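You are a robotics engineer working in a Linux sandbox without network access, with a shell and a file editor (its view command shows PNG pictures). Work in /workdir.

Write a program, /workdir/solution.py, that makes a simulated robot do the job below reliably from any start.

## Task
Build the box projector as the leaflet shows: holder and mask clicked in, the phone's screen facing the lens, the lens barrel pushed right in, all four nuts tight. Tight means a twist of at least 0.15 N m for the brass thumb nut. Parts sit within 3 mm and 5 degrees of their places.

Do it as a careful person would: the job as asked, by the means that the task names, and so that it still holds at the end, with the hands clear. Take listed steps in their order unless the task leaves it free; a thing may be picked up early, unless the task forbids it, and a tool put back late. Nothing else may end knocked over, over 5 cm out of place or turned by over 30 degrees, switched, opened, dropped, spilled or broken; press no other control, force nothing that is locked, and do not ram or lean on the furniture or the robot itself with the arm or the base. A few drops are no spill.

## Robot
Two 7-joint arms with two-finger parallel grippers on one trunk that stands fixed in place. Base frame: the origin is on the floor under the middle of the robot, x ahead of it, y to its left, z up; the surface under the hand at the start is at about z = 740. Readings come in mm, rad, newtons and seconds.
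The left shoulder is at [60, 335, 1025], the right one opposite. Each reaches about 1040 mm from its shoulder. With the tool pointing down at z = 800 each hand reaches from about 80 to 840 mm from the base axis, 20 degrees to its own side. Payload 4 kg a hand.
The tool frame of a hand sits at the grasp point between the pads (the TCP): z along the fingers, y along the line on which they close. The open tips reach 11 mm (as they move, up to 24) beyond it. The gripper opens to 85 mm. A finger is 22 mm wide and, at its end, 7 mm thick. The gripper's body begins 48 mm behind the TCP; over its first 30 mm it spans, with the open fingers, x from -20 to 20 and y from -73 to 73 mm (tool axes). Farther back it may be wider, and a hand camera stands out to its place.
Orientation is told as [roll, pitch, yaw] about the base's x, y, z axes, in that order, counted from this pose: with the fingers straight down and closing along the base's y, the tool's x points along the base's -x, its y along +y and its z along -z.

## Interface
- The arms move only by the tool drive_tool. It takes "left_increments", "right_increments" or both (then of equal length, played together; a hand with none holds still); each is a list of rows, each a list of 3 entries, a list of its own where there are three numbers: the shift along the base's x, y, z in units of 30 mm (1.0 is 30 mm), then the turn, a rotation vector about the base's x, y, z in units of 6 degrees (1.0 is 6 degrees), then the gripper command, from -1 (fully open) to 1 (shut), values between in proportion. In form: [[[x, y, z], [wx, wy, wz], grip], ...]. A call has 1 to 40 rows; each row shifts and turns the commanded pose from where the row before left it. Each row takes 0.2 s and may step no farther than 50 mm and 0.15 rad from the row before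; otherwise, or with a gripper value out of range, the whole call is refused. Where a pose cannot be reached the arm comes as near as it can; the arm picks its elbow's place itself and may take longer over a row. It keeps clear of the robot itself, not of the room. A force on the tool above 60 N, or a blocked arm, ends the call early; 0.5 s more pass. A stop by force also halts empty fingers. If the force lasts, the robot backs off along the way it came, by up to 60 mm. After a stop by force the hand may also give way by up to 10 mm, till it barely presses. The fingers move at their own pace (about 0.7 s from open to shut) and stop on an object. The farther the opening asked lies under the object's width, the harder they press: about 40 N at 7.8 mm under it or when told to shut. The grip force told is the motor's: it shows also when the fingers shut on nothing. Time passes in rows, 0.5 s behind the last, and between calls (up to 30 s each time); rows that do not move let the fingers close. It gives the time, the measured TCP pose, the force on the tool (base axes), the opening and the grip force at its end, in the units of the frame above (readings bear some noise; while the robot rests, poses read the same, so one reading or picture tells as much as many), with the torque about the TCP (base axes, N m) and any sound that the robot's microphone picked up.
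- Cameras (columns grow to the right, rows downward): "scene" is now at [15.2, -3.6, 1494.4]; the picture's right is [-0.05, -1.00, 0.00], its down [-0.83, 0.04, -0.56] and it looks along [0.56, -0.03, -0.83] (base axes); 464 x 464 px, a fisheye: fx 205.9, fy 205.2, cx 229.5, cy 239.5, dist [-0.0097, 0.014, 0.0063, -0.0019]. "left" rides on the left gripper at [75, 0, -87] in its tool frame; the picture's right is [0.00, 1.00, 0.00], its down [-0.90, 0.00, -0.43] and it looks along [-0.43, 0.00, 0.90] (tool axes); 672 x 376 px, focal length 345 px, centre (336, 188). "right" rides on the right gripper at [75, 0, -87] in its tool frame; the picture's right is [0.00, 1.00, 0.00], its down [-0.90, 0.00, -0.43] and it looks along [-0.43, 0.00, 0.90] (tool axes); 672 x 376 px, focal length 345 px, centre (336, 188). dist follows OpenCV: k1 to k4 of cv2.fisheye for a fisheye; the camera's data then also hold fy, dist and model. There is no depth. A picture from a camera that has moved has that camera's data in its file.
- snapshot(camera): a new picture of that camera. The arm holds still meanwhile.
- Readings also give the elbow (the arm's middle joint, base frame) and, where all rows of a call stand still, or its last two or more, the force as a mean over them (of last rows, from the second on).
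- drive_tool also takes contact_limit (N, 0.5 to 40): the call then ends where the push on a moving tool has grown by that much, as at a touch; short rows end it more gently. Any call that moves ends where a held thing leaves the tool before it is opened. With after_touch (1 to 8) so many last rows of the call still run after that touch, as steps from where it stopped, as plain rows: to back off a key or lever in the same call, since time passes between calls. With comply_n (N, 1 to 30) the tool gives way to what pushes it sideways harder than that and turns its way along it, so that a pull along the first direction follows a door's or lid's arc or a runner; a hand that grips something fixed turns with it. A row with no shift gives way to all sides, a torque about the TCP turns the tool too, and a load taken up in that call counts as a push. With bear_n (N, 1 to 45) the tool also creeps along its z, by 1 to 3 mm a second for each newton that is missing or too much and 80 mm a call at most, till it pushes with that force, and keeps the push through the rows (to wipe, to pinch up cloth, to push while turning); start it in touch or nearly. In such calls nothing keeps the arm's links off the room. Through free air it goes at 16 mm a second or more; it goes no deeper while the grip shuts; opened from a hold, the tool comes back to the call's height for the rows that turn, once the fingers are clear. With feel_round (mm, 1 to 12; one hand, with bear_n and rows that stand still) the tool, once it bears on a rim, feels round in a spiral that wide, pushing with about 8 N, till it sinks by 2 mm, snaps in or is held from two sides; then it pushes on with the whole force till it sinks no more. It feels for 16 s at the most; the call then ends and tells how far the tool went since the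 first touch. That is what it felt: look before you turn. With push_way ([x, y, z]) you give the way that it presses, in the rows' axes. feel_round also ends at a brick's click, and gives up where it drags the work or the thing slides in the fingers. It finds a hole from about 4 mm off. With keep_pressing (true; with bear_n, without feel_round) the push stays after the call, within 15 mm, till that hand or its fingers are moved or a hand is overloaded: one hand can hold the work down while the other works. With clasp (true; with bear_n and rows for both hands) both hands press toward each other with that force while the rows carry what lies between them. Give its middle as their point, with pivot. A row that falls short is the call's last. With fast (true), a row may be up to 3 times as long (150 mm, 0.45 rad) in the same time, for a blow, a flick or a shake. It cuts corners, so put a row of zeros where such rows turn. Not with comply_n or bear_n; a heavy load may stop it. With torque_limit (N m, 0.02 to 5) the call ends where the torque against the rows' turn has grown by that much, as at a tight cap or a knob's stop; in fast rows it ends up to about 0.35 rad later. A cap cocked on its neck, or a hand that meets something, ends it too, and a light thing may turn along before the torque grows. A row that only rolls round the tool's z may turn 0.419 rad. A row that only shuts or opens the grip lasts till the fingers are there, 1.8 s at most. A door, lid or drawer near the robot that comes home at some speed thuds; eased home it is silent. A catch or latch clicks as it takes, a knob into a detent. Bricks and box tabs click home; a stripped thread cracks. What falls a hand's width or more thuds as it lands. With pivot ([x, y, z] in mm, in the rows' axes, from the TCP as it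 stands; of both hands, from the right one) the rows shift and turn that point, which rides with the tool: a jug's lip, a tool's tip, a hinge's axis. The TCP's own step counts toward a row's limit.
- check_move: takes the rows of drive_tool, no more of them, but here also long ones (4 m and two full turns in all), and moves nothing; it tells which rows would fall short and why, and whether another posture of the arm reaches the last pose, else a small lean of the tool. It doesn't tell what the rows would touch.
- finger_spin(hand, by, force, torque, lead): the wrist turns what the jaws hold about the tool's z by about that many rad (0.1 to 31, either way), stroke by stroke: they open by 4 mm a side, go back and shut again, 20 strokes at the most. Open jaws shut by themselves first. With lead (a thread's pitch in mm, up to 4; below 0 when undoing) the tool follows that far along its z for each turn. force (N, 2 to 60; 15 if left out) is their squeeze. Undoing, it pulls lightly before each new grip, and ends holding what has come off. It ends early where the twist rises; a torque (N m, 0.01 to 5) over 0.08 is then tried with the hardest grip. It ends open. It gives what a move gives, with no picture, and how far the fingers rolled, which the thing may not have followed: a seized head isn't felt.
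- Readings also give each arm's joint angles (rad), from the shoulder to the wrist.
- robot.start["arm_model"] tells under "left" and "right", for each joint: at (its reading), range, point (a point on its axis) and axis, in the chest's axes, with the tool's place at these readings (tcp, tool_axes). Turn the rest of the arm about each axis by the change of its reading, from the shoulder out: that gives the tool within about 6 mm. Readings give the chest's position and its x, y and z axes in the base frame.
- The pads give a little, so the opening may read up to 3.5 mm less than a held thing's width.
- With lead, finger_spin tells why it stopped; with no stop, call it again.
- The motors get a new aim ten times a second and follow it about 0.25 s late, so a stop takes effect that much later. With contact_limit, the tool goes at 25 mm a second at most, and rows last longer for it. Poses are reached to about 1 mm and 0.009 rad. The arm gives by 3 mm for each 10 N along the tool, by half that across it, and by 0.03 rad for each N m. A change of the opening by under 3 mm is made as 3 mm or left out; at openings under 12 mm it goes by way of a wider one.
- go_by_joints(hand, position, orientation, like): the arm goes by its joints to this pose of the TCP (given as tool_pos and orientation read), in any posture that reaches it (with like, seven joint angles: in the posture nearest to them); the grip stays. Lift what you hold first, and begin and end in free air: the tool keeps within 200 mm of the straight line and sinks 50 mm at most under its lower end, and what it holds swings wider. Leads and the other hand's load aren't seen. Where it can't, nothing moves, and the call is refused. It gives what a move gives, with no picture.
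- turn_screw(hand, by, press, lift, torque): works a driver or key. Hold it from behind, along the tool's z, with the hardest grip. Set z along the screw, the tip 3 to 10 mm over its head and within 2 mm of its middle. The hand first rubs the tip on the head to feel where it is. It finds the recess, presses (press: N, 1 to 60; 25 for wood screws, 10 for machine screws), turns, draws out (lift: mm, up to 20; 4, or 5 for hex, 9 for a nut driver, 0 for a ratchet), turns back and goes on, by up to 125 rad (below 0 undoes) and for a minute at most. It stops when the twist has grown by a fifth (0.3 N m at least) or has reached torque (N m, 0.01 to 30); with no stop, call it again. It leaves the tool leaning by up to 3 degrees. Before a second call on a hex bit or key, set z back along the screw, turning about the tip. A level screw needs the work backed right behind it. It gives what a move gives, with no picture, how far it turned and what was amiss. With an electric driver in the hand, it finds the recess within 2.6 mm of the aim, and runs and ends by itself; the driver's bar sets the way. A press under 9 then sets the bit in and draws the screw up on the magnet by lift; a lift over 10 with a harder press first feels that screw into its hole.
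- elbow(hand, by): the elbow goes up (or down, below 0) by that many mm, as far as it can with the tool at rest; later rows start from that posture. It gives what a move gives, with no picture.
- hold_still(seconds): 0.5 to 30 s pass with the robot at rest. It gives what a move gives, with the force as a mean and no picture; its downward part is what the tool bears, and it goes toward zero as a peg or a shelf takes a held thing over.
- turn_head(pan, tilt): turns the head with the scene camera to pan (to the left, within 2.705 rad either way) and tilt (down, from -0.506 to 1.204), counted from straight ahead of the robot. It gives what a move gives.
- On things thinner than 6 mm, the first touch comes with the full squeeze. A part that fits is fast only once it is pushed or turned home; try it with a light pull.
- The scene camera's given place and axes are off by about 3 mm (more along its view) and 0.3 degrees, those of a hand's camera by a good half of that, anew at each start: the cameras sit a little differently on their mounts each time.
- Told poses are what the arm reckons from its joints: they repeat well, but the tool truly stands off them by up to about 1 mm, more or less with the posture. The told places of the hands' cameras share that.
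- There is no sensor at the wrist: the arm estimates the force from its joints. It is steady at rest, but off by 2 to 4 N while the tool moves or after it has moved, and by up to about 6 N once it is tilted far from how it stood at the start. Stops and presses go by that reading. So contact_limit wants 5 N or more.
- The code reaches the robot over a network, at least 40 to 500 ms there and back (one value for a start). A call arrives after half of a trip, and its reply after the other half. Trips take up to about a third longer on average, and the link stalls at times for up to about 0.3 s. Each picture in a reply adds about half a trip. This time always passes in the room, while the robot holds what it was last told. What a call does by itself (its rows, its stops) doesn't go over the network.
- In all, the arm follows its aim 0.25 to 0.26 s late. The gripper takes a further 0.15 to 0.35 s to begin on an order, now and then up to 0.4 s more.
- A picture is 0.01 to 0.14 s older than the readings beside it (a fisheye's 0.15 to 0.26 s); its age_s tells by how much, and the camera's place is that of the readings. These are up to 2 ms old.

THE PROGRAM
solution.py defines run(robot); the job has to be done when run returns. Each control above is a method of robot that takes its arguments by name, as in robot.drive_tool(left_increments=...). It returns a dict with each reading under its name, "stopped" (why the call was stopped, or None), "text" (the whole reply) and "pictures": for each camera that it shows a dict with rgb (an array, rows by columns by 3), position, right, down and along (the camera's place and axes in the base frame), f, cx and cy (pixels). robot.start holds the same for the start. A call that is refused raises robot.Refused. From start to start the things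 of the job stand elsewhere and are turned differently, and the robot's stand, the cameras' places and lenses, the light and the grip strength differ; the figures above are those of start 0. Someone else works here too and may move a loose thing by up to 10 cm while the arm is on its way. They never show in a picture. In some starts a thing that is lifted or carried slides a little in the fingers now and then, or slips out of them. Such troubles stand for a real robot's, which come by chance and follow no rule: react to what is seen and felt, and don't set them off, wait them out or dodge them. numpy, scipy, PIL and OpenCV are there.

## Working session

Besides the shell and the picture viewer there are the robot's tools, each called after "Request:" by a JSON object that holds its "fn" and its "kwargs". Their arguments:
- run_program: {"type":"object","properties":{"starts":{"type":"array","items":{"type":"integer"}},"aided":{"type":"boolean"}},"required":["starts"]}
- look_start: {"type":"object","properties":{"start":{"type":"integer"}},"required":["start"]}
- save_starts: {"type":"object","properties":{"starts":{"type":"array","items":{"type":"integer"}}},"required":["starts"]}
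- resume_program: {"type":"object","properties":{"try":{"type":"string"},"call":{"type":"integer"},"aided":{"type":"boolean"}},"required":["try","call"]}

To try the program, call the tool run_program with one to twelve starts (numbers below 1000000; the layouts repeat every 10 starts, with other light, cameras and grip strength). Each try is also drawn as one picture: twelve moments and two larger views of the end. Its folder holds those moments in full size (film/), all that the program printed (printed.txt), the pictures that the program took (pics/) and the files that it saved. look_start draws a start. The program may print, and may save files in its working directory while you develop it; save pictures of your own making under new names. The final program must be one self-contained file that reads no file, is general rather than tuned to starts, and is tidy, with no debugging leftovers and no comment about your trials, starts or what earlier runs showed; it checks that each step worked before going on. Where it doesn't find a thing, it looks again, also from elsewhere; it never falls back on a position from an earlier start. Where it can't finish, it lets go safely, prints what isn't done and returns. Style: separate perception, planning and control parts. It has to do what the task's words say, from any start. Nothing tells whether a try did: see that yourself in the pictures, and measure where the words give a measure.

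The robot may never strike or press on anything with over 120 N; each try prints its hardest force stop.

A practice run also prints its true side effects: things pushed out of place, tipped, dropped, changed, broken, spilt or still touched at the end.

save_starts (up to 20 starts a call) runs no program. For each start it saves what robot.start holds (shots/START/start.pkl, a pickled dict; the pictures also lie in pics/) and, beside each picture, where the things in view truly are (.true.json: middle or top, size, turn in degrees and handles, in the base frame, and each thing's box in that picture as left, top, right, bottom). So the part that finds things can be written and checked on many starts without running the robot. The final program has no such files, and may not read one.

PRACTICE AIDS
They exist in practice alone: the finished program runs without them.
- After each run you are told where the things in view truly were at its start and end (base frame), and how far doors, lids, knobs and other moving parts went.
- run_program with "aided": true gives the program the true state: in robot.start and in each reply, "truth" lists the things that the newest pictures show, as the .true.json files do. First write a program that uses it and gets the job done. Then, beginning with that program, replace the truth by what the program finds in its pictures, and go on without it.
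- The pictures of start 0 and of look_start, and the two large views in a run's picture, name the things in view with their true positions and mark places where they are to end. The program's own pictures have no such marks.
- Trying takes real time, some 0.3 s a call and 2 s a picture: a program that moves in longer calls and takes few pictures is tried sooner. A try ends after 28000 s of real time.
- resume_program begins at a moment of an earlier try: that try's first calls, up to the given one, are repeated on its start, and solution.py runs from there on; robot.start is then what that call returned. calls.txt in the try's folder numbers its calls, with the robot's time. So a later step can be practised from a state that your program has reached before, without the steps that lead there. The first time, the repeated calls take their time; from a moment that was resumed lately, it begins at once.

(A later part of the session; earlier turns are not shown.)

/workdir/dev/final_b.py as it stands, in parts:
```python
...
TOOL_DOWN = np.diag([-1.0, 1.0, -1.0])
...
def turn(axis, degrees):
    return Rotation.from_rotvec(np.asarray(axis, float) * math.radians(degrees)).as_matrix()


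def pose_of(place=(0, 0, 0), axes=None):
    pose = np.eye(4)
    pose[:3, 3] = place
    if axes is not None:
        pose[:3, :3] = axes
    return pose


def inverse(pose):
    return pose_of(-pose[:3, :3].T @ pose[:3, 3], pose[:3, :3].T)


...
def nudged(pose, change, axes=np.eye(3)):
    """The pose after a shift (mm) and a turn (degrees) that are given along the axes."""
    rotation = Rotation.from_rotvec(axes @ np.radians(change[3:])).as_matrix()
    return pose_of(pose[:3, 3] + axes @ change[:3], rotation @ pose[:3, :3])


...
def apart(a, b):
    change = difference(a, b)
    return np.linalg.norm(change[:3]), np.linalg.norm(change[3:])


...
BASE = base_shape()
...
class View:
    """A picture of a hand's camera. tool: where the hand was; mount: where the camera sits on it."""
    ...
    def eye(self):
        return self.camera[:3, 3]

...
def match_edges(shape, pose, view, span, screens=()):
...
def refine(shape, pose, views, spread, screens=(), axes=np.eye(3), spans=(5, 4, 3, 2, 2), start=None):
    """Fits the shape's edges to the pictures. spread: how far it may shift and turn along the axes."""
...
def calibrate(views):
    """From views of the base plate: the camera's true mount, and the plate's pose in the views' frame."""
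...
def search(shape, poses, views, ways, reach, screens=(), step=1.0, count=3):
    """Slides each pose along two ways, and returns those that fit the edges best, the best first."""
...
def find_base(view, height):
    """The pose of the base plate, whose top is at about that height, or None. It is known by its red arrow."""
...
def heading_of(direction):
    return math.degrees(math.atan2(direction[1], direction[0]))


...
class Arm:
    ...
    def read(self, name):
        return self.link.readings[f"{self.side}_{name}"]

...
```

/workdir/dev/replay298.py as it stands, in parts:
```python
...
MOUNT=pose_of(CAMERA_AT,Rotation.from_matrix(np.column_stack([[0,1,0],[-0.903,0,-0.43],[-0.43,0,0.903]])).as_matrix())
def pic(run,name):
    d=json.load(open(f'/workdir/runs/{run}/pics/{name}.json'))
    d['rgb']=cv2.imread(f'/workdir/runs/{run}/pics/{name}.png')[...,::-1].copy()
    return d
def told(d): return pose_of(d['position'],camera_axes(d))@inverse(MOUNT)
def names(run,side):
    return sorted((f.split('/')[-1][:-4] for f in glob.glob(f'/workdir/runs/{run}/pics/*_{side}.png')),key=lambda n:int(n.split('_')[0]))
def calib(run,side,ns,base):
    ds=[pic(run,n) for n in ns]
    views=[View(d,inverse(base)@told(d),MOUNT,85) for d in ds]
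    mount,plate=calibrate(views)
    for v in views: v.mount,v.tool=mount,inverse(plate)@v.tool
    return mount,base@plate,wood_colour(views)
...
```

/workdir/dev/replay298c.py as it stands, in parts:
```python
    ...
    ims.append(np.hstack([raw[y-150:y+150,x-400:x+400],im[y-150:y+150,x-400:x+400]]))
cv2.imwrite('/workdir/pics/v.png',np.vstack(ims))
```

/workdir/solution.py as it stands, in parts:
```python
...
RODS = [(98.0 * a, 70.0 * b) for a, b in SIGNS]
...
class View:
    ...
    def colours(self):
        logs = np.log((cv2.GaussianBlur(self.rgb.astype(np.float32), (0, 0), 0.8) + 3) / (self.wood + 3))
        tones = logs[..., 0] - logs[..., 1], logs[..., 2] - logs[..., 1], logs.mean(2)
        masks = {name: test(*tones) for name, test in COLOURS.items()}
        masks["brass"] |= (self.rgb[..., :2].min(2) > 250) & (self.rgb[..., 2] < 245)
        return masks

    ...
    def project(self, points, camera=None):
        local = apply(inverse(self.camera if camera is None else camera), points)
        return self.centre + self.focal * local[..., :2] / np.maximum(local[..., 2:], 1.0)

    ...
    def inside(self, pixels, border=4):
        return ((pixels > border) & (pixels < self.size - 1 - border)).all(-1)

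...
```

```bash
cd /workdir/dev; nproc; cat > fixcal.py <<'E'
import sys
old='''    fits = [refine(BASE, np.eye(4), [view], (6, 6, 6, 0.3, 0.3, 1), spans=(9, 6, 4, 3, 2, 2)) for view in views]
    matches = [match_edges(BASE, fit.pose, view, 2) for fit, view in zip(fits, views) if fit.quality > 0.5]
'''
new='''    fits = [fit_base(view) for view in views]
    least = max(0.5, 0.85 * max((fit.quality for fit in fits), default=0))
    matches = [match_edges(BASE, fit.pose, view, 2) for fit, view in zip(fits, views) if fit.quality > least]
'''
head='def calibrate(views):\n'
helper='''def fit_base(view):
    """The fit of the bare base plate, which lies within a few millimetres of the origin."""
    starts = search(BASE, [pose_of(height * Z) for height in range(-9, 10, 3)], [view], (X, Y), 14)
    fits = [refine(BASE, start, [view], (6, 6, 6, 0.3, 0.3, 1), spans=(9, 6, 4, 3, 2, 2)) for start in (np.eye(4), *starts)]
    return max(fits, key=lambda fit: fit.quality + 0.03 * (fit is fits[0]))


'''
for p in sys.argv[1:]:
    s=open(p).read(); assert s.count(old)==1 and s.count(head)==1,p
    open(p,'w').write(s.replace(old,new).replace(head,helper+head))
E
cp final_b.py cand_c.py; python fixcal.py cand_c.py
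cat > testcal.py <<'E'
import sys,time,os
from replay298 import *
import cand_c as C, final_b as B
from multiprocessing import Pool
def job(run):
    try:
        L,R=names(run,'left'),names(run,'right')
        seen=sorted([n for n in L+R if not n.startswith('000')],key=lambda n:int(n.split('_')[0]))
        b=None
        for i,n in enumerate(seen[:6]):
            d=pic(run,n); b=find_base(View(d,told(d),MOUNT,85),761.0)
            if b is not None: break
        base=pose_of(b[:3,3],turn(Z,heading_of(b[:3,0]))); rest=seen[i+1:]
        rng=np.random.default_rng(1); out=[]
        for side,ns in (('left',rest[:5]),('right',rest[5:10])):
            if not all(side in n for n in ns): return [run+' odd '+str(ns)]
            ds=[pic(run,n) for n in ns]
            def cal(M,start):
                views=[M.View(d,inverse(start)@told(d),MOUNT,85) for d in ds]
                try: m,p=M.calibrate(views)
                except M.Trouble: return None
                return m,start@p
            t=time.process_time(); ref=cal(C,base); t=time.process_time()-t
            ref2=cal(B,ref[1]); qs=[C.fit_base(C.View(d,inverse(base)@told(d),MOUNT,85)).quality for d in ds]
            def err(r): return 99 if r is None else max(apart(r[0],ref2[0])[0],apart(r[1],ref2[1])[0])
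            starts=[base]+[nudged(ref2[1],np.r_[rng.normal(0,4,3).clip(-8,8),0,0,rng.normal(0,.3)]) for _ in range(3)]
            out.append(f'{run} {side:5} off {apart(base,ref2[1])[0]:.1f} minq {min(qs):.2f} maxq {max(qs):.2f} t {t:.1f} old {np.round([err(cal(B,s)) for s in starts],1)} new {np.round([err(cal(C,s)) for s in starts],1)}')
        return out
    except Exception as e: return [run+' ERR '+repr(e)]
runs=sorted(r for r in os.listdir('/workdir/runs') if r[:3] in ('034','033','028','027') and os.path.isdir(f'/workdir/runs/{r}/pics'))[::-1]
with Pool() as p:
    for o in p.imap(job,runs): print('\n'.join(o),flush=True)
E
OMP_NUM_THREADS=1 timeout 420 python testcal.py > testcal.txt; cat testcal.txt
```

```text
2
034_start298 left  off 4.9 minq 0.98 maxq 0.99 t 1.4 old [0.7 0.  0.  0. ] new [0. 0. 0. 0.]
034_start298 right off 5.7 minq 0.97 maxq 1.00 t 1.6 old [0. 0. 0. 0.] new [0. 0. 0. 0.]
034_start294 left  off 3.8 minq 0.97 maxq 0.98 t 1.3 old [0. 0. 0. 0.] new [0. 0. 0. 0.]
034_start294 right off 5.8 minq 0.96 maxq 0.99 t 1.2 old [0. 0. 0. 0.] new [0. 0. 0. 0.]
034_start289 left  off 3.7 minq 0.98 maxq 0.99 t 1.1 old [0. 0. 0. 0.] new [0. 0. 0. 0.]
034_start289 right off 3.3 minq 0.96 maxq 0.99 t 1.4 old [0.1 0.  0.  0.1] new [0.1 0.  0.  0.1]
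034_start288 left  off 3.7 minq 0.97 maxq 0.99 t 1.3 old [0. 0. 0. 0.] new [0. 0. 0. 0.]
034_start288 right off 5.4 minq 0.97 maxq 0.99 t 1.1 old [0. 0. 0. 0.] new [0. 0. 0. 0.]
034_start287 left  off 2.9 minq 0.98 maxq 1.00 t 1.4 old [0. 0. 0. 0.] new [0. 0. 0. 0.]
034_start287 right off 2.8 minq 0.93 maxq 0.98 t 1.1 old [0.1 0.1 0.1 0.1] new [0.1 0.1 0.1 0.1]
034_start286 odd ['006_left', '010_left', '016_left', '020_left', '026_right']
034_start285 left  off 2.5 minq 0.98 maxq 0.99 t 1.3 old [0. 0. 0. 0.] new [0. 0. 0. 0.]
034_start285 right off 3.5 minq 0.96 maxq 0.98 t 1.3 old [0. 0. 0. 0.] new [0. 0. 0. 0.]
034_start284 left  off 1.8 minq 0.97 maxq 0.99 t 1.2 old [0. 0. 0. 0.] new [0. 0. 0. 0.]
034_start284 right off 3.3 minq 0.97 maxq 0.99 t 1.4 old [0. 0. 0. 0.] new [0. 0. 0. 0.]
034_start283 left  off 4.7 minq 0.98 maxq 0.99 t 1.4 old [0. 0. 0. 0.] new [0. 0. 0. 0.]
034_start283 right off 6.8 minq 0.98 maxq 0.99 t 1.1 old [0.1 0.  0.  0.1] new [0.1 0.  0.  0.1]
034_start282 left  off 1.0 minq 0.98 maxq 1.00 t 1.4 old [0. 0. 0. 0.] new [0. 0. 0. 0.]
034_start282 right off 2.0 minq 0.98 maxq 0.99 t 1.3 old [0. 0. 0. 0.] new [0. 0. 0. 0.]
034_start281 left  off 2.0 minq 0.97 maxq 0.99 t 1.2 old [0. 0. 0. 0.] new [0. 0. 0. 0.]
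034_start281 right off 3.1 minq 0.98 maxq 1.00 t 1.2 old [0.1 0.  0.  0.1] new [0.1 0.  0.  0.1]
034_start280 left  off 2.3 minq 0.97 maxq 0.98 t 1.2 old [0. 0. 0. 0.] new [0. 0. 0. 0.]
034_start280 right off 3.3 minq 0.97 maxq 0.98 t 1.2 old [0. 0. 0. 0.] new [0. 0. 0. 0.]
033_start278 left  off 4.6 minq 0.98 maxq 1.00 t 1.6 old [0. 0. 0. 0.] new [0. 0. 0. 0.]
033_start278 right off 5.2 minq 0.98 maxq 0.98 t 1.2 old [0. 0. 0. 0.] new [0. 0. 0. 0.]
033_start274 left  off 1.8 minq 0.98 maxq 0.99 t 1.3 old [0. 0. 0. 0.] new [0. 0. 0. 0.]
033_start274 right off 3.7 minq 0.99 maxq 1.00 t 1.4 old [0. 0. 0. 0.] new [0. 0. 0. 0.]
033_start269 left  off 2.7 minq 0.98 maxq 0.99 t 1.2 old [0.1 0.  0.  0. ] new [0.1 0.  0.  0. ]
033_start269 right off 4.2 minq 0.98 maxq 0.99 t 1.2 old [0.1 0.  0.  0. ] new [0.1 0.  0.  0. ]
033_start268 left  off 2.5 minq 0.97 maxq 0.99 t 1.2 old [0. 0. 0. 0.] new [0. 0. 0. 0.]
033_start268 right off 1.9 minq 0.98 maxq 0.99 t 1.8 old [0. 0. 0. 0.] new [0. 0. 0. 0.]
033_start267 left  off 0.9 minq 0.96 maxq 0.98 t 1.2 old [0. 0. 0. 0.] new [0. 0. 0. 0.]
033_start267 right off 2.2 minq 0.98 maxq 1.00 t 1.4 old [0. 0. 0. 0.] new [0. 0. 0. 0.]
033_start266 odd ['006_left', '010_left', '016_left', '020_left', '026_right']
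033_start265 left  off 3.5 minq 0.98 maxq 0.98 t 1.2 old [0. 0. 0. 0.] new [0. 0. 0. 0.]
033_start265 right off 3.3 minq 0.98 maxq 0.99 t 1.2 old [0. 0. 0. 0.] new [0. 0. 0. 0.]
033_start264 left  off 2.4 minq 0.97 maxq 0.99 t 1.8 old [0. 0. 0. 0.] new [0. 0. 0. 0.]
033_start264 right off 3.2 minq 0.98 maxq 0.99 t 1.1 old [0. 0. 0. 0.] new [0. 0. 0. 0.]
033_start263 left  off 2.0 minq 0.99 maxq 1.00 t 1.3 old [0. 0. 0. 0.] new [0. 0. 0. 0.]
033_start263 right off 1.5 minq 0.99 maxq 0.99 t 1.1 old [0. 0. 0. 0.] new [0. 0. 0. 0.]
033_start262 left  off 2.8 minq 0.97 maxq 0.99 t 1.1 old [0. 0. 0. 0.] new [0. 0. 0. 0.]
033_start262 right off 4.9 minq 0.98 maxq 0.99 t 1.3 old [0. 0. 0. 0.] new [0. 0. 0. 0.]
033_start261 left  off 2.0 minq 0.99 maxq 1.00 t 1.6 old [0. 0. 0. 0.] new [0. 0. 0. 0.]
033_start261 right off 4.7 minq 0.98 maxq 0.99 t 1.2 old [0.1 0.  0.  0.1] new [0.1 0.  0.  0.1]
033_start260 left  off 1.4 minq 0.98 maxq 0.98 t 1.1 old [0. 0. 0. 0.] new [0. 0. 0. 0.]
033_start260 right off 3.5 minq 0.96 maxq 0.98 t 1.1 old [0. 0. 0. 0.] new [0. 0. 0. 0.]
028_start244 ERR TypeError("'NoneType' object is not subscriptable")
027_start255 left  off 1.1 minq 0.99 maxq 1.00 t 1.3 old [0. 0. 0. 0.] new [0. 0. 0. 0.]
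027_start255 right off 2.9 minq 0.99 maxq 1.00 t 1.4 old [0. 0. 0. 0.] new [0. 0. 0. 0.]
027_start253 left  off 3.1 minq 0.98 maxq 1.00 t 1.3 old [0. 0. 0. 0.] new [0. 0. 0. 0.]
027_start253 right off 2.6 minq 0.98 maxq 1.00 t 1.1 old [0. 0. 0. 0.] new [0. 0. 0. 0.]
027_start249 left  off 1.8 minq 0.99 maxq 1.00 t 1.2 old [0. 0. 0. 0.] new [0. 0. 0. 0.]
027_start249 right off 2.7 minq 0.96 maxq 0.98 t 1.3 old [0. 0. 0. 0.] new [0. 0. 0. 0.]
027_start248 left  off 2.0 minq 0.98 maxq 0.99 t 1.2 old [0. 0. 0. 0.] new [0. 0. 0. 0.]
027_start248 right off 1.5 minq 0.99 maxq 1.00 t 1.1 old [0. 0. 0. 0.] new [0. 0. 0. 0.]
027_start247 left  off 1.7 minq 0.98 maxq 0.99 t 1.3 old [0. 0. 0. 0.] new [0. 0. 0. 0.]
027_start247 right off 4.9 minq 0.98 maxq 1.00 t 1.7 old [0.1 0.  0.  0.1] new [0.1 0.  0.  0.1]
027_start246 odd ['006_left', '010_left', '016_left', '020_left', '026_right']
027_start245 left  off 2.4 minq 0.98 maxq 1.00 t 1.6 old [0. 0. 0. 0.] new [0. 0. 0. 0.]
027_start245 right off 2.4 minq 0.97 maxq 0.98 t 1.1 old [0. 0. 0. 0.] new [0. 0. 0. 0.]
027_start244 left  off 2.6 minq 0.98 maxq 0.99 t 1.2 old [0. 0. 0. 0.] new [0. 0. 0. 0.]
027_start244 right off 2.0 minq 0.96 maxq 0.99 t 1.2 old [0. 0. 0. 0.] new [0. 0. 0. 0.]
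027_start243 left  off 4.4 minq 0.97 maxq 1.00 t 1.1 old [0.7 0.  0.3 0. ] new [0. 0. 0. 0.]
027_start243 right off 4.9 minq 0.98 maxq 1.00 t 1.2 old [0. 0. 0. 0.] new [0. 0. 0. 0.]
027_start242 left  off 3.0 minq 0.97 maxq 0.98 t 1.1 old [0. 0. 0. 0.] new [0. 0. 0. 0.]
027_start242 right off 2.3 minq 0.99 maxq 0.99 t 1.4 old [0. 0. 0. 0.] new [0. 0. 0. 0.]
027_start241 left  off 3.3 minq 0.98 maxq 0.99 t 1.3 old [0. 0. 0. 0.] new [0. 0. 0. 0.]
027_start241 right off 2.6 minq 0.98 maxq 0.99 t 1.2 old [0.  0.  0.  0.1] new [0.  0.  0.  0.1]
027_start240 left  off 3.0 minq 0.96 maxq 0.99 t 1.2 old [0. 0. 0. 0.] new [0. 0. 0. 0.]
027_start240 right off 5.5 minq 0.98 maxq 0.99 t 2.0 old [0. 0. 0. 0.] new [0. 0. 0. 0.]
```

```bash
cd /workdir/dev; python fixcal.py s3_perception.py; cp cand_c.py ../solution.py; cp cand_c.py final_c.py; python unused.py; diff final_b.py ../solution.py; cat > t6.py <<'E'
from replay298 import *
for run in ('034_start286','033_start266','027_start246'):
    d=pic(run,'001_left'); b=find_base(View(d,told(d),MOUNT,85),761.0); base=pose_of(b[:3,3],turn(Z,heading_of(b[:3,0])))
    for side,ns in (('left',['006_left','010_left','016_left','020_left']),('right',names(run,'right')[1:6])):
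        print(run,side,[round(fit_base(View(d,inverse(base)@told(d),MOUNT,85)).quality,2) for d in [pic(run,n) for n in ns]],calib(run,side,ns,base)[1][:3,3].round(1))
try: calibrate([])
except Trouble as t: print('no views:',t)
d=pic(run,'006_left'); d['rgb']=d['rgb']*0+90
print('blank',fit_base(View(d,inverse(base)@told(d),MOUNT,85)).quality)
print('looking away',fit_base(View(d,pose_of((900,900,300),TOOL_DOWN),MOUNT,85)).quality)
E
OMP_NUM_THREADS=1 python t6.py; md5sum ../solution.py
```

```text
unused def run 2401
local unused search score 776
746a747,753
> def fit_base(view):
>     """The fit of the bare base plate, which lies within a few millimetres of the origin."""
>     starts = search(BASE, [pose_of(height * Z) for height in range(-9, 10, 3)], [view], (X, Y), 14)
>     fits = [refine(BASE, start, [view], (6, 6, 6, 0.3, 0.3, 1), spans=(9, 6, 4, 3, 2, 2)) for start in (np.eye(4), *starts)]
>     return max(fits, key=lambda fit: fit.quality + 0.03 * (fit is fits[0]))
> 
> 
749,750c756,758
<     fits = [refine(BASE, np.eye(4), [view], (6, 6, 6, 0.3, 0.3, 1), spans=(9, 6, 4, 3, 2, 2)) for view in views]
<     matches = [match_edges(BASE, fit.pose, view, 2) for fit, view in zip(fits, views) if fit.quality > 0.5]
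---
>     fits = [fit_base(view) for view in views]
>     least = max(0.5, 0.85 * max((fit.quality for fit in fits), default=0))
>     matches = [match_edges(BASE, fit.pose, view, 2) for fit, view in zip(fits, views) if fit.quality > least]
034_start286 left [0.98, 0.97, 0.97, 0.97] [610.6   5.8 759.9]
034_start286 right [0.98, 0.99, 0.98, 0.98, 0.99] [610.3   4.2 760.8]
033_start266 left [0.99, 1.0, 0.99, 0.99] [611.6   5.3 761.2]
033_start266 right [0.98, 0.99, 0.99, 0.97, 1.0] [609.8   5.  760.2]
027_start246 left [0.98, 0.96, 0.98, 0.98] [609.4   5.5 761.8]
027_start246 right [0.99, 0.99, 0.98, 0.98, 1.0] [610.6   5.8 759.5]
no views: the base plate is not seen well enough
blank 0.0
looking away 0.0
68007a674b690b153dcb66ebc34b1589  ../solution.py
```

Request:
{"fn": "run_program", "kwargs": {"starts": [298,300,301,302,303,304,305,306,307,308,309,313]}}

```text
start 298: the program ran to its end; ended at 2657 s after 1008 calls; force stops 0; side effects: none; picture: runs/035_start298/film.png
truly, at the start (base frame, mm): white phone middle [765.0, 50.0, 778.0], turned 180.0 degrees; grooved corner post middle [461.0, 459.0, 780.0], turned 14.0 degrees; grooved corner post middle [591.0, 525.0, 789.0], turned 54.0 degrees; grooved corner post middle [591.0, 573.0, 789.0], turned -173.0 degrees; grooved corner post middle [454.0, 415.0, 750.0], turned 94.0 degrees; long blue panel middle [786.0, -180.0, 787.0], turned -90.0 degrees; long blue panel middle [742.0, -180.0, 787.0], turned -90.0 degrees; plain red panel middle [696.0, -210.0, 787.0], turned -90.0 degrees; red lens panel middle [625.0, -210.0, 787.0], turned -90.0 degrees; lens barrel middle [561.0, -70.0, 782.0], turned -90.0 degrees; projector lid middle [712.0, 477.0, 761.0], turned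 -90.0 degrees; teal phone holder middle [804.0, 264.0, 762.0], turned -169.0 degrees; black light mask middle [542.0, -210.0, 790.0], turned 0.0 degrees; brass thumb nut middle [393.0, 288.0, 747.0], turned 151.0 degrees; brass thumb nut middle [590.0, 355.0, 756.0], turned 81.0 degrees; brass thumb nut middle [647.0, 310.0, 756.0], turned -45.0 degrees
truly, at the end (base frame, mm): grooved corner post middle [539.0, 254.0, 798.0], turned 180.0 degrees; grooved corner post middle [539.0, 58.0, 798.0], turned 0.0 degrees; long blue panel middle [539.0, 156.0, 799.0], turned -90.0 degrees; projector lid middle [608.0, 156.0, 850.0], turned -90.0 degrees; brass thumb nut middle [539.0, 254.0, 849.0], turned -97.0 degrees; brass thumb nut middle [679.0, 254.0, 849.0], turned 143.0 degrees
Trying again: the arm was stopped on its way: stopped (left hand): the held thing left the tool; the commanded pose is now the measured one.
Trying again: the arm was stopped on its way: stopped (left hand): the held thing left the tool; the commanded pose is now the measured one.
Trying again: the nut is not in the fingers.
The projector is built.

start 300: the program ran to its end; ended at 2498 s after 819 calls; force stops 0; side effects: none; picture: runs/035_start300/film.png
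truly, at the start (base frame, mm): white phone middle [715.0, -50.0, 778.0], turned 180.0 degrees; grooved corner post middle [394.0, 454.0, 750.0], turned -84.0 degrees; grooved corner post middle [410.0, 410.0, 780.0], turned 63.0 degrees; grooved corner post middle [539.0, 504.0, 789.0], turned 108.0 degrees; grooved corner post middle [342.0, 140.0, 780.0], turned 80.0 degrees; long blue panel middle [736.0, -280.0, 787.0], turned -90.0 degrees; long blue panel middle [692.0, -280.0, 787.0], turned -90.0 degrees; plain red panel middle [646.0, -310.0, 787.0], turned -90.0 degrees; red lens panel middle [575.0, -310.0, 787.0], turned -90.0 degrees; lens barrel middle [511.0, -170.0, 782.0], turned -90.0 degrees; projector lid middle [662.0, 377.0, 761.0], turned -90.0 degrees; teal phone holder middle [710.0, 130.0, 765.0], turned 0.0 degrees; black light mask middle [492.0, -310.0, 790.0], turned 0.0 degrees; brass thumb nut middle [480.0, 266.0, 756.0], turned -54.0 degrees; brass thumb nut middle [526.0, 323.0, 756.0], turned 13.0 degrees; brass thumb nut middle [645.0, 204.0, 756.0], turned -167.0 degrees
truly, at the end (base frame, mm): grooved corner post middle [489.0, -43.0, 798.0], turned 0.0 degrees; long blue panel middle [489.0, 55.0, 799.0], turned -90.0 degrees; projector lid middle [559.0, 55.0, 850.0], turned -90.0 degrees; brass thumb nut middle [490.0, 153.0, 849.0], turned -174.0 degrees; brass thumb nut middle [630.0, 153.0, 849.0], turned 100.0 degrees
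The projector is built.

start 301: the program ran to its end; ended at 2049 s after 783 calls; force stops 0; side effects: none; picture: runs/035_start301/film.png
truly, at the start (base frame, mm): white phone middle [765.0, 50.0, 778.0], turned 180.0 degrees; grooved corner post middle [550.0, 567.0, 789.0], turned -90.0 degrees; grooved corner post middle [461.0, 605.0, 780.0], turned -41.0 degrees; grooved corner post middle [495.0, 485.0, 780.0], turned 18.0 degrees; grooved corner post middle [624.0, 398.0, 789.0], turned -28.0 degrees; long blue panel middle [786.0, -180.0, 787.0], turned -90.0 degrees; long blue panel middle [742.0, -180.0, 787.0], turned -90.0 degrees; plain red panel middle [696.0, -210.0, 787.0], turned -90.0 degrees; red lens panel middle [625.0, -210.0, 787.0], turned -90.0 degrees; lens barrel middle [561.0, -70.0, 782.0], turned -90.0 degrees; projector lid middle [676.0, 544.0, 761.0], turned -88.0 degrees; teal phone holder middle [766.0, 186.0, 765.0], turned -23.0 degrees; black light mask middle [542.0, -210.0, 790.0], turned 0.0 degrees; brass thumb nut middle [495.0, 333.0, 747.0], turned -166.0 degrees; brass thumb nut middle [594.0, 347.0, 756.0], turned -100.0 degrees; brass thumb nut middle [644.0, 333.0, 756.0], turned -141.0 degrees
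truly, at the end (base frame, mm): grooved corner post middle [540.0, 254.0, 798.0], turned -180.0 degrees; grooved corner post middle [539.0, 58.0, 798.0], turned -90.0 degrees; long blue panel middle [539.0, 156.0, 799.0], turned -90.0 degrees; projector lid middle [610.0, 155.0, 850.0], turned 90.0 degrees; brass thumb nut middle [540.0, 253.0, 849.0], turned -176.0 degrees
The projector is built.

start 302: the program ran to its end; ended at 2460 s after 809 calls; force stops 0; side effects: none; picture: runs/035_start302/film.png
truly, at the start (base frame, mm): white phone middle [715.0, -150.0, 778.0], turned 179.0 degrees; grooved corner post middle [418.0, 366.0, 780.0], turned 141.0 degrees; grooved corner post middle [444.0, 320.0, 780.0], turned -57.0 degrees; grooved corner post middle [423.0, 251.0, 780.0], turned 14.0 degrees; grooved corner post middle [406.0, 137.0, 750.0], turned -101.0 degrees; long blue panel middle [736.0, -380.0, 787.0], turned -90.0 degrees; long blue panel middle [692.0, -380.0, 787.0], turned -90.0 degrees; plain red panel middle [646.0, -410.0, 787.0], turned -90.0 degrees; red lens panel middle [575.0, -410.0, 787.0], turned -90.0 degrees; lens barrel middle [511.0, -270.0, 782.0], turned -90.0 degrees; projector lid middle [662.0, 277.0, 761.0], turned -90.0 degrees; teal phone holder middle [710.0, 30.0, 765.0], turned 0.0 degrees; black light mask middle [492.0, -410.0, 790.0], turned 0.0 degrees; brass thumb nut middle [358.0, 115.0, 747.0], turned -133.0 degrees; brass thumb nut middle [546.0, 123.0, 756.0], turned -90.0 degrees; brass thumb nut middle [602.0, 123.0, 756.0], turned -90.0 degrees
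truly, at the end (base frame, mm): grooved corner post middle [489.0, -143.0, 798.0], turned 91.0 degrees; grooved corner post middle [489.0, 54.0, 798.0], turned -180.0 degrees; long blue panel middle [488.0, -44.0, 799.0], turned -90.0 degrees; projector lid middle [559.0, -45.0, 850.0], turned -90.0 degrees; brass thumb nut middle [629.0, 53.0, 849.0], turned 177.0 degrees; brass thumb nut middle [489.0, 53.0, 849.0], turned -7.0 degrees
The projector is built.

start 303: the program ran to its end; ended at 2248 s after 806 calls; force stops 0; side effects: none; picture: runs/035_start303/film.png
truly, at the start (base frame, mm): white phone middle [765.0, 0.0, 778.0], turned 180.0 degrees; grooved corner post middle [550.0, 517.0, 789.0], turned -90.0 degrees; grooved corner post middle [491.0, 502.0, 780.0], turned 16.0 degrees; grooved corner post middle [481.0, 423.0, 780.0], turned -157.0 degrees; grooved corner post middle [388.0, 170.0, 780.0], turned -162.0 degrees; long blue panel middle [786.0, -230.0, 787.0], turned -90.0 degrees; long blue panel middle [742.0, -230.0, 787.0], turned -90.0 degrees; plain red panel middle [696.0, -260.0, 787.0], turned -90.0 degrees; red lens panel middle [625.0, -260.0, 787.0], turned -90.0 degrees; lens barrel middle [561.0, -120.0, 782.0], turned -90.0 degrees; projector lid middle [714.0, 505.0, 761.0], turned 52.0 degrees; teal phone holder middle [760.0, 180.0, 765.0], turned 0.0 degrees; black light mask middle [542.0, -260.0, 790.0], turned 0.0 degrees; brass thumb nut middle [427.0, 301.0, 747.0], turned 139.0 degrees; brass thumb nut middle [591.0, 283.0, 756.0], turned -147.0 degrees; brass thumb nut middle [652.0, 273.0, 756.0], turned -90.0 degrees
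truly, at the end (base frame, mm): grooved corner post middle [540.0, 203.0, 798.0], turned -180.0 degrees; long blue panel middle [539.0, 105.0, 799.0], turned -90.0 degrees; projector lid middle [610.0, 105.0, 850.0], turned -90.0 degrees; brass thumb nut middle [680.0, 203.0, 849.0], turned 123.0 degrees; brass thumb nut middle [540.0, 203.0, 849.0], turned 122.0 degrees
Trying again: the nut is no longer in its place.
The projector is built.

start 304: the program ran to its end; ended at 2258 s after 819 calls; force stops 0; side effects: none; picture: runs/035_start304/film.png
truly, at the start (base frame, mm): white phone middle [715.0, -50.0, 778.0], turned 179.0 degrees; grooved corner post middle [414.0, 498.0, 780.0], turned -14.0 degrees; grooved corner post middle [402.0, 378.0, 750.0], turned 103.0 degrees; grooved corner post middle [441.0, 398.0, 780.0], turned -78.0 degrees; grooved corner post middle [329.0, 266.0, 780.0], turned 111.0 degrees; long blue panel middle [736.0, -280.0, 787.0], turned -90.0 degrees; long blue panel middle [692.0, -280.0, 787.0], turned -90.0 degrees; plain red panel middle [646.0, -310.0, 787.0], turned -90.0 degrees; red lens panel middle [575.0, -310.0, 787.0], turned -90.0 degrees; lens barrel middle [511.0, -170.0, 782.0], turned -90.0 degrees; projector lid middle [662.0, 377.0, 761.0], turned -90.0 degrees; teal phone holder middle [741.0, 91.0, 764.0], turned 1.0 degrees; black light mask middle [492.0, -310.0, 790.0], turned 0.0 degrees; brass thumb nut middle [452.0, 261.0, 751.0], turned 116.0 degrees; brass thumb nut middle [525.0, 268.0, 756.0], turned -23.0 degrees; brass thumb nut middle [602.0, 223.0, 756.0], turned -90.0 degrees
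truly, at the end (base frame, mm): grooved corner post middle [489.0, 155.0, 798.0], turned -90.0 degrees; grooved corner post middle [489.0, -41.0, 798.0], turned 90.0 degrees; long blue panel middle [489.0, 57.0, 799.0], turned -90.0 degrees; projector lid middle [559.0, 56.0, 850.0], turned -90.0 degrees; brass thumb nut middle [489.0, 154.0, 849.0], turned -22.0 degrees; brass thumb nut middle [629.0, 154.0, 849.0], turned 77.0 degrees
Trying again: the post lies otherwise than it seemed.
The projector is built.

start 305: the program ran to its end; ended at 2157 s after 810 calls; force stops 0; side effects: none; picture: runs/035_start305/film.png
truly, at the start (base frame, mm): white phone middle [765.0, 50.0, 778.0], turned 180.0 degrees; grooved corner post middle [463.0, 477.0, 780.0], turned 153.0 degrees; grooved corner post middle [550.0, 511.0, 789.0], turned -90.0 degrees; grooved corner post middle [473.0, 574.0, 780.0], turned -176.0 degrees; grooved corner post middle [602.0, 422.0, 789.0], turned 154.0 degrees; long blue panel middle [786.0, -180.0, 787.0], turned -90.0 degrees; long blue panel middle [742.0, -180.0, 787.0], turned -90.0 degrees; plain red panel middle [696.0, -210.0, 787.0], turned -90.0 degrees; red lens panel middle [625.0, -210.0, 787.0], turned -90.0 degrees; lens barrel middle [561.0, -70.0, 782.0], turned -90.0 degrees; projector lid middle [712.0, 477.0, 761.0], turned -90.0 degrees; teal phone holder middle [781.0, 303.0, 765.0], turned -3.0 degrees; black light mask middle [542.0, -210.0, 790.0], turned 0.0 degrees; brass thumb nut middle [501.0, 374.0, 751.0], turned 158.0 degrees; brass thumb nut middle [575.0, 335.0, 756.0], turned 126.0 degrees; brass thumb nut middle [652.0, 323.0, 756.0], turned -90.0 degrees
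truly, at the end (base frame, mm): grooved corner post middle [538.0, 254.0, 798.0], turned 90.0 degrees; grooved corner post middle [538.0, 58.0, 798.0], turned 91.0 degrees; long blue panel middle [538.0, 155.0, 799.0], turned -90.0 degrees; projector lid middle [609.0, 155.0, 850.0], turned -90.0 degrees; brass thumb nut middle [538.0, 253.0, 849.0], turned -31.0 degrees; brass thumb nut middle [678.0, 253.0, 849.0], turned 169.0 degrees
The projector is built.

start 306: the program ran to its end; ended at 2072 s after 782 calls; force stops 0; side effects: none; picture: runs/035_start306/film.png
truly, at the start (base frame, mm): white phone middle [765.0, -100.0, 778.0], turned 179.0 degrees; grooved corner post middle [450.0, 401.0, 750.0], turned 102.0 degrees; grooved corner post middle [601.0, 296.0, 789.0], turned -32.0 degrees; grooved corner post middle [462.0, 289.0, 780.0], turned 83.0 degrees; grooved corner post middle [405.0, 165.0, 780.0], turned 144.0 degrees; long blue panel middle [786.0, -330.0, 787.0], turned -90.0 degrees; long blue panel middle [742.0, -330.0, 787.0], turned -90.0 degrees; plain red panel middle [696.0, -360.0, 787.0], turned -90.0 degrees; red lens panel middle [625.0, -360.0, 787.0], turned -90.0 degrees; lens barrel middle [561.0, -220.0, 782.0], turned -90.0 degrees; projector lid middle [712.0, 327.0, 761.0], turned -90.0 degrees; teal phone holder middle [760.0, 80.0, 765.0], turned 0.0 degrees; black light mask middle [542.0, -360.0, 790.0], turned 0.0 degrees; brass thumb nut middle [464.0, 132.0, 747.0], turned -155.0 degrees; brass thumb nut middle [584.0, 212.0, 756.0], turned -54.0 degrees; brass thumb nut middle [652.0, 173.0, 756.0], turned -90.0 degrees
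truly, at the end (base frame, mm): grooved corner post middle [538.0, 104.0, 798.0], turned 0.0 degrees; grooved corner post middle [538.0, -92.0, 798.0], turned 0.0 degrees; long blue panel middle [538.0, 6.0, 799.0], turned 90.0 degrees; projector lid middle [608.0, 5.0, 850.0], turned -90.0 degrees; brass thumb nut middle [678.0, 104.0, 849.0], turned 167.0 degrees; brass thumb nut middle [538.0, 104.0, 849.0], turned -2.0 degrees
The projector is built.

start 307: the program ran to its end; ended at 2307 s after 841 calls; force stops 0; side effects: none; picture: runs/035_start307/film.png
truly, at the start (base frame, mm): white phone middle [765.0, -50.0, 778.0], turned 180.0 degrees; grooved corner post middle [599.0, 494.0, 789.0], turned 28.0 degrees; grooved corner post middle [493.0, 413.0, 780.0], turned 139.0 degrees; grooved corner post middle [452.0, 388.0, 750.0], turned 69.0 degrees; grooved corner post middle [577.0, 235.0, 789.0], turned -111.0 degrees; long blue panel middle [786.0, -280.0, 787.0], turned -90.0 degrees; long blue panel middle [742.0, -280.0, 787.0], turned -90.0 degrees; plain red panel middle [696.0, -310.0, 787.0], turned -90.0 degrees; red lens panel middle [625.0, -310.0, 787.0], turned -90.0 degrees; lens barrel middle [561.0, -170.0, 782.0], turned -90.0 degrees; projector lid middle [712.0, 377.0, 761.0], turned -90.0 degrees; teal phone holder middle [760.0, 130.0, 765.0], turned 0.0 degrees; black light mask middle [542.0, -310.0, 790.0], turned 0.0 degrees; brass thumb nut middle [450.0, 265.0, 747.0], turned -102.0 degrees; brass thumb nut middle [591.0, 305.0, 756.0], turned 147.0 degrees; brass thumb nut middle [633.0, 201.0, 756.0], turned 140.0 degrees
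truly, at the end (base frame, mm): grooved corner post middle [539.0, 154.0, 798.0], turned -90.0 degrees; long blue panel middle [539.0, 57.0, 799.0], turned -90.0 degrees; projector lid middle [609.0, 55.0, 850.0], turned -90.0 degrees; brass thumb nut middle [540.0, 154.0, 849.0], turned 0.0 degrees; brass thumb nut middle [680.0, 153.0, 849.0], turned -168.0 degrees
The projector is built.

start 308: the program ran to its end; ended at 2288 s after 810 calls; force stops 0; side effects: none; picture: runs/035_start308/film.png
truly, at the start (base frame, mm): white phone middle [765.0, 50.0, 778.0], turned 180.0 degrees; grooved corner post middle [461.0, 459.0, 780.0], turned 14.0 degrees; grooved corner post middle [591.0, 525.0, 789.0], turned 54.0 degrees; grooved corner post middle [591.0, 573.0, 789.0], turned -173.0 degrees; grooved corner post middle [454.0, 415.0, 750.0], turned 94.0 degrees; long blue panel middle [786.0, -180.0, 787.0], turned -90.0 degrees; long blue panel middle [742.0, -180.0, 787.0], turned -90.0 degrees; plain red panel middle [696.0, -210.0, 787.0], turned -90.0 degrees; red lens panel middle [625.0, -210.0, 787.0], turned -90.0 degrees; lens barrel middle [561.0, -70.0, 782.0], turned -90.0 degrees; projector lid middle [712.0, 477.0, 761.0], turned -90.0 degrees; teal phone holder middle [804.0, 264.0, 762.0], turned -169.0 degrees; black light mask middle [542.0, -210.0, 790.0], turned 0.0 degrees; brass thumb nut middle [393.0, 288.0, 747.0], turned 151.0 degrees; brass thumb nut middle [590.0, 355.0, 756.0], turned 81.0 degrees; brass thumb nut middle [647.0, 310.0, 756.0], turned -45.0 degrees
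truly, at the end (base frame, mm): grooved corner post middle [539.0, 58.0, 798.0], turned 90.0 degrees; grooved corner post middle [539.0, 254.0, 798.0], turned 0.0 degrees; long blue panel middle [539.0, 156.0, 799.0], turned -90.0 degrees; projector lid middle [609.0, 155.0, 850.0], turned -90.0 degrees; brass thumb nut middle [539.0, 253.0, 849.0], turned -175.0 degrees
The projector is built.

start 309: the program ran to its end; ended at 2398 s after 766 calls; force stops 0; side effects: none; picture: runs/035_start309/film.png
truly, at the start (base frame, mm): white phone middle [715.0, -100.0, 778.0], turned 180.0 degrees; grooved corner post middle [418.0, 288.0, 780.0], turned -50.0 degrees; grooved corner post middle [429.0, 398.0, 780.0], turned 88.0 degrees; grooved corner post middle [420.0, 347.0, 780.0], turned -34.0 degrees; grooved corner post middle [391.0, 149.0, 780.0], turned 68.0 degrees; long blue panel middle [736.0, -330.0, 787.0], turned -90.0 degrees; long blue panel middle [692.0, -330.0, 787.0], turned -90.0 degrees; plain red panel middle [646.0, -360.0, 787.0], turned -90.0 degrees; red lens panel middle [575.0, -360.0, 787.0], turned -90.0 degrees; lens barrel middle [511.0, -220.0, 782.0], turned -90.0 degrees; projector lid middle [653.0, 417.0, 761.0], turned -90.0 degrees; teal phone holder middle [710.0, 80.0, 765.0], turned 0.0 degrees; black light mask middle [492.0, -360.0, 790.0], turned 0.0 degrees; brass thumb nut middle [546.0, 173.0, 756.0], turned -90.0 degrees; brass thumb nut middle [602.0, 173.0, 756.0], turned -90.0 degrees; brass thumb nut middle [671.0, 218.0, 756.0], turned 51.0 degrees
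truly, at the end (base frame, mm): grooved corner post middle [489.0, -93.0, 798.0], turned 90.0 degrees; grooved corner post middle [489.0, 103.0, 798.0], turned -90.0 degrees; long blue panel middle [489.0, 5.0, 799.0], turned -90.0 degrees; projector lid middle [559.0, 5.0, 850.0], turned -90.0 degrees; brass thumb nut middle [629.0, 103.0, 849.0], turned 148.0 degrees; brass thumb nut middle [489.0, 103.0, 849.0], turned 46.0 degrees
The projector is built.

start 313: the program ran to its end; ended at 2072 s after 771 calls; force stops 0; side effects: none; picture: runs/035_start313/film.png
truly, at the start (base frame, mm): white phone middle [765.0, 0.0, 778.0], turned 180.0 degrees; grooved corner post middle [550.0, 517.0, 789.0], turned -90.0 degrees; grooved corner post middle [491.0, 502.0, 780.0], turned 16.0 degrees; grooved corner post middle [481.0, 423.0, 780.0], turned -157.0 degrees; grooved corner post middle [388.0, 171.0, 780.0], turned -162.0 degrees; long blue panel middle [786.0, -230.0, 787.0], turned -90.0 degrees; long blue panel middle [742.0, -230.0, 787.0], turned -90.0 degrees; plain red panel middle [696.0, -260.0, 787.0], turned -90.0 degrees; red lens panel middle [625.0, -260.0, 787.0], turned -90.0 degrees; lens barrel middle [561.0, -120.0, 782.0], turned -90.0 degrees; projector lid middle [714.0, 505.0, 761.0], turned 52.0 degrees; teal phone holder middle [760.0, 180.0, 765.0], turned 0.0 degrees; black light mask middle [542.0, -260.0, 790.0], turned 0.0 degrees; brass thumb nut middle [427.0, 301.0, 747.0], turned 139.0 degrees; brass thumb nut middle [591.0, 283.0, 756.0], turned -147.0 degrees; brass thumb nut middle [652.0, 273.0, 756.0], turned -90.0 degrees
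truly, at the end (base frame, mm): grooved corner post middle [539.0, 204.0, 798.0], turned 180.0 degrees; grooved corner post middle [539.0, 8.0, 798.0], turned 180.0 degrees; long blue panel middle [539.0, 106.0, 799.0], turned -90.0 degrees; projector lid middle [609.0, 106.0, 850.0], turned -90.0 degrees; brass thumb nut middle [679.0, 204.0, 849.0], turned 172.0 degrees; brass thumb nut middle [539.0, 204.0, 849.0], turned 122.0 degrees
The projector is built.
```

```bash
cd /workdir/dev; cmp ../solution.py ../runs/035_start313/solution.py && echo same-as-run; cat > sheet.py <<'E'
from replay298 import *
import os
runs=sorted(r for r in os.listdir('/workdir/runs') if r.startswith('035_'))
def sheet(ims,name):
    cv2.imwrite('/workdir/pics/'+name,np.vstack([np.hstack(ims[i:i+3]) for i in range(0,12,3)]))
ends,inner=[],[]
for run in runs:
    d=pic(run,'001_left'); b=find_base(View(d,told(d),MOUNT,85),761.0)
    ns=sorted(names(run,'left')+names(run,'right'),key=lambda n:int(n.split('_')[0]))
    def look(n):
        d=pic(run,n); return View(d,inverse(b)@told(d),MOUNT,85)
    def lab(v,n):
        im=cv2.resize(v.rgb[...,::-1],(640,358)); cv2.putText(im,run[-3:]+' '+n,(5,22),0,.7,(0,255,255),2); return im
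    n=max(ns[-2:],key=lambda n:np.linalg.norm(look(n).eye)); ends.append(lab(look(n),n))
    # last view of the open box from a distance: the teal holder or the barrel's rim is in sight, the lid not yet on
    best=None
    for n in ns[len(ns)//2:]:
        v=look(n)
        if np.linalg.norm(v.eye[:2])>330 or v.eye[2]<200 or not v.inside(v.project(np.array([[x,y,78.] for x,y in RODS]))).all(): continue
        mask=np.zeros(v.rgb.shape[:2],np.uint8); cv2.fillConvexPoly(mask,cv2.convexHull(v.project(np.array([[x*.85,y*.85,78.] for x,y in RODS])).astype(np.int32)),1)
        if (v.colours['teal']&(mask>0)).sum()>60: best=(v,n)
    inner.append(lab(*best) if best else ends[-1]*0)
sheet(ends,'ends.png'); sheet(inner,'inner.png')
E
OMP_NUM_THREADS=1 timeout 500 python sheet.py
```

```text
same-as-run
```

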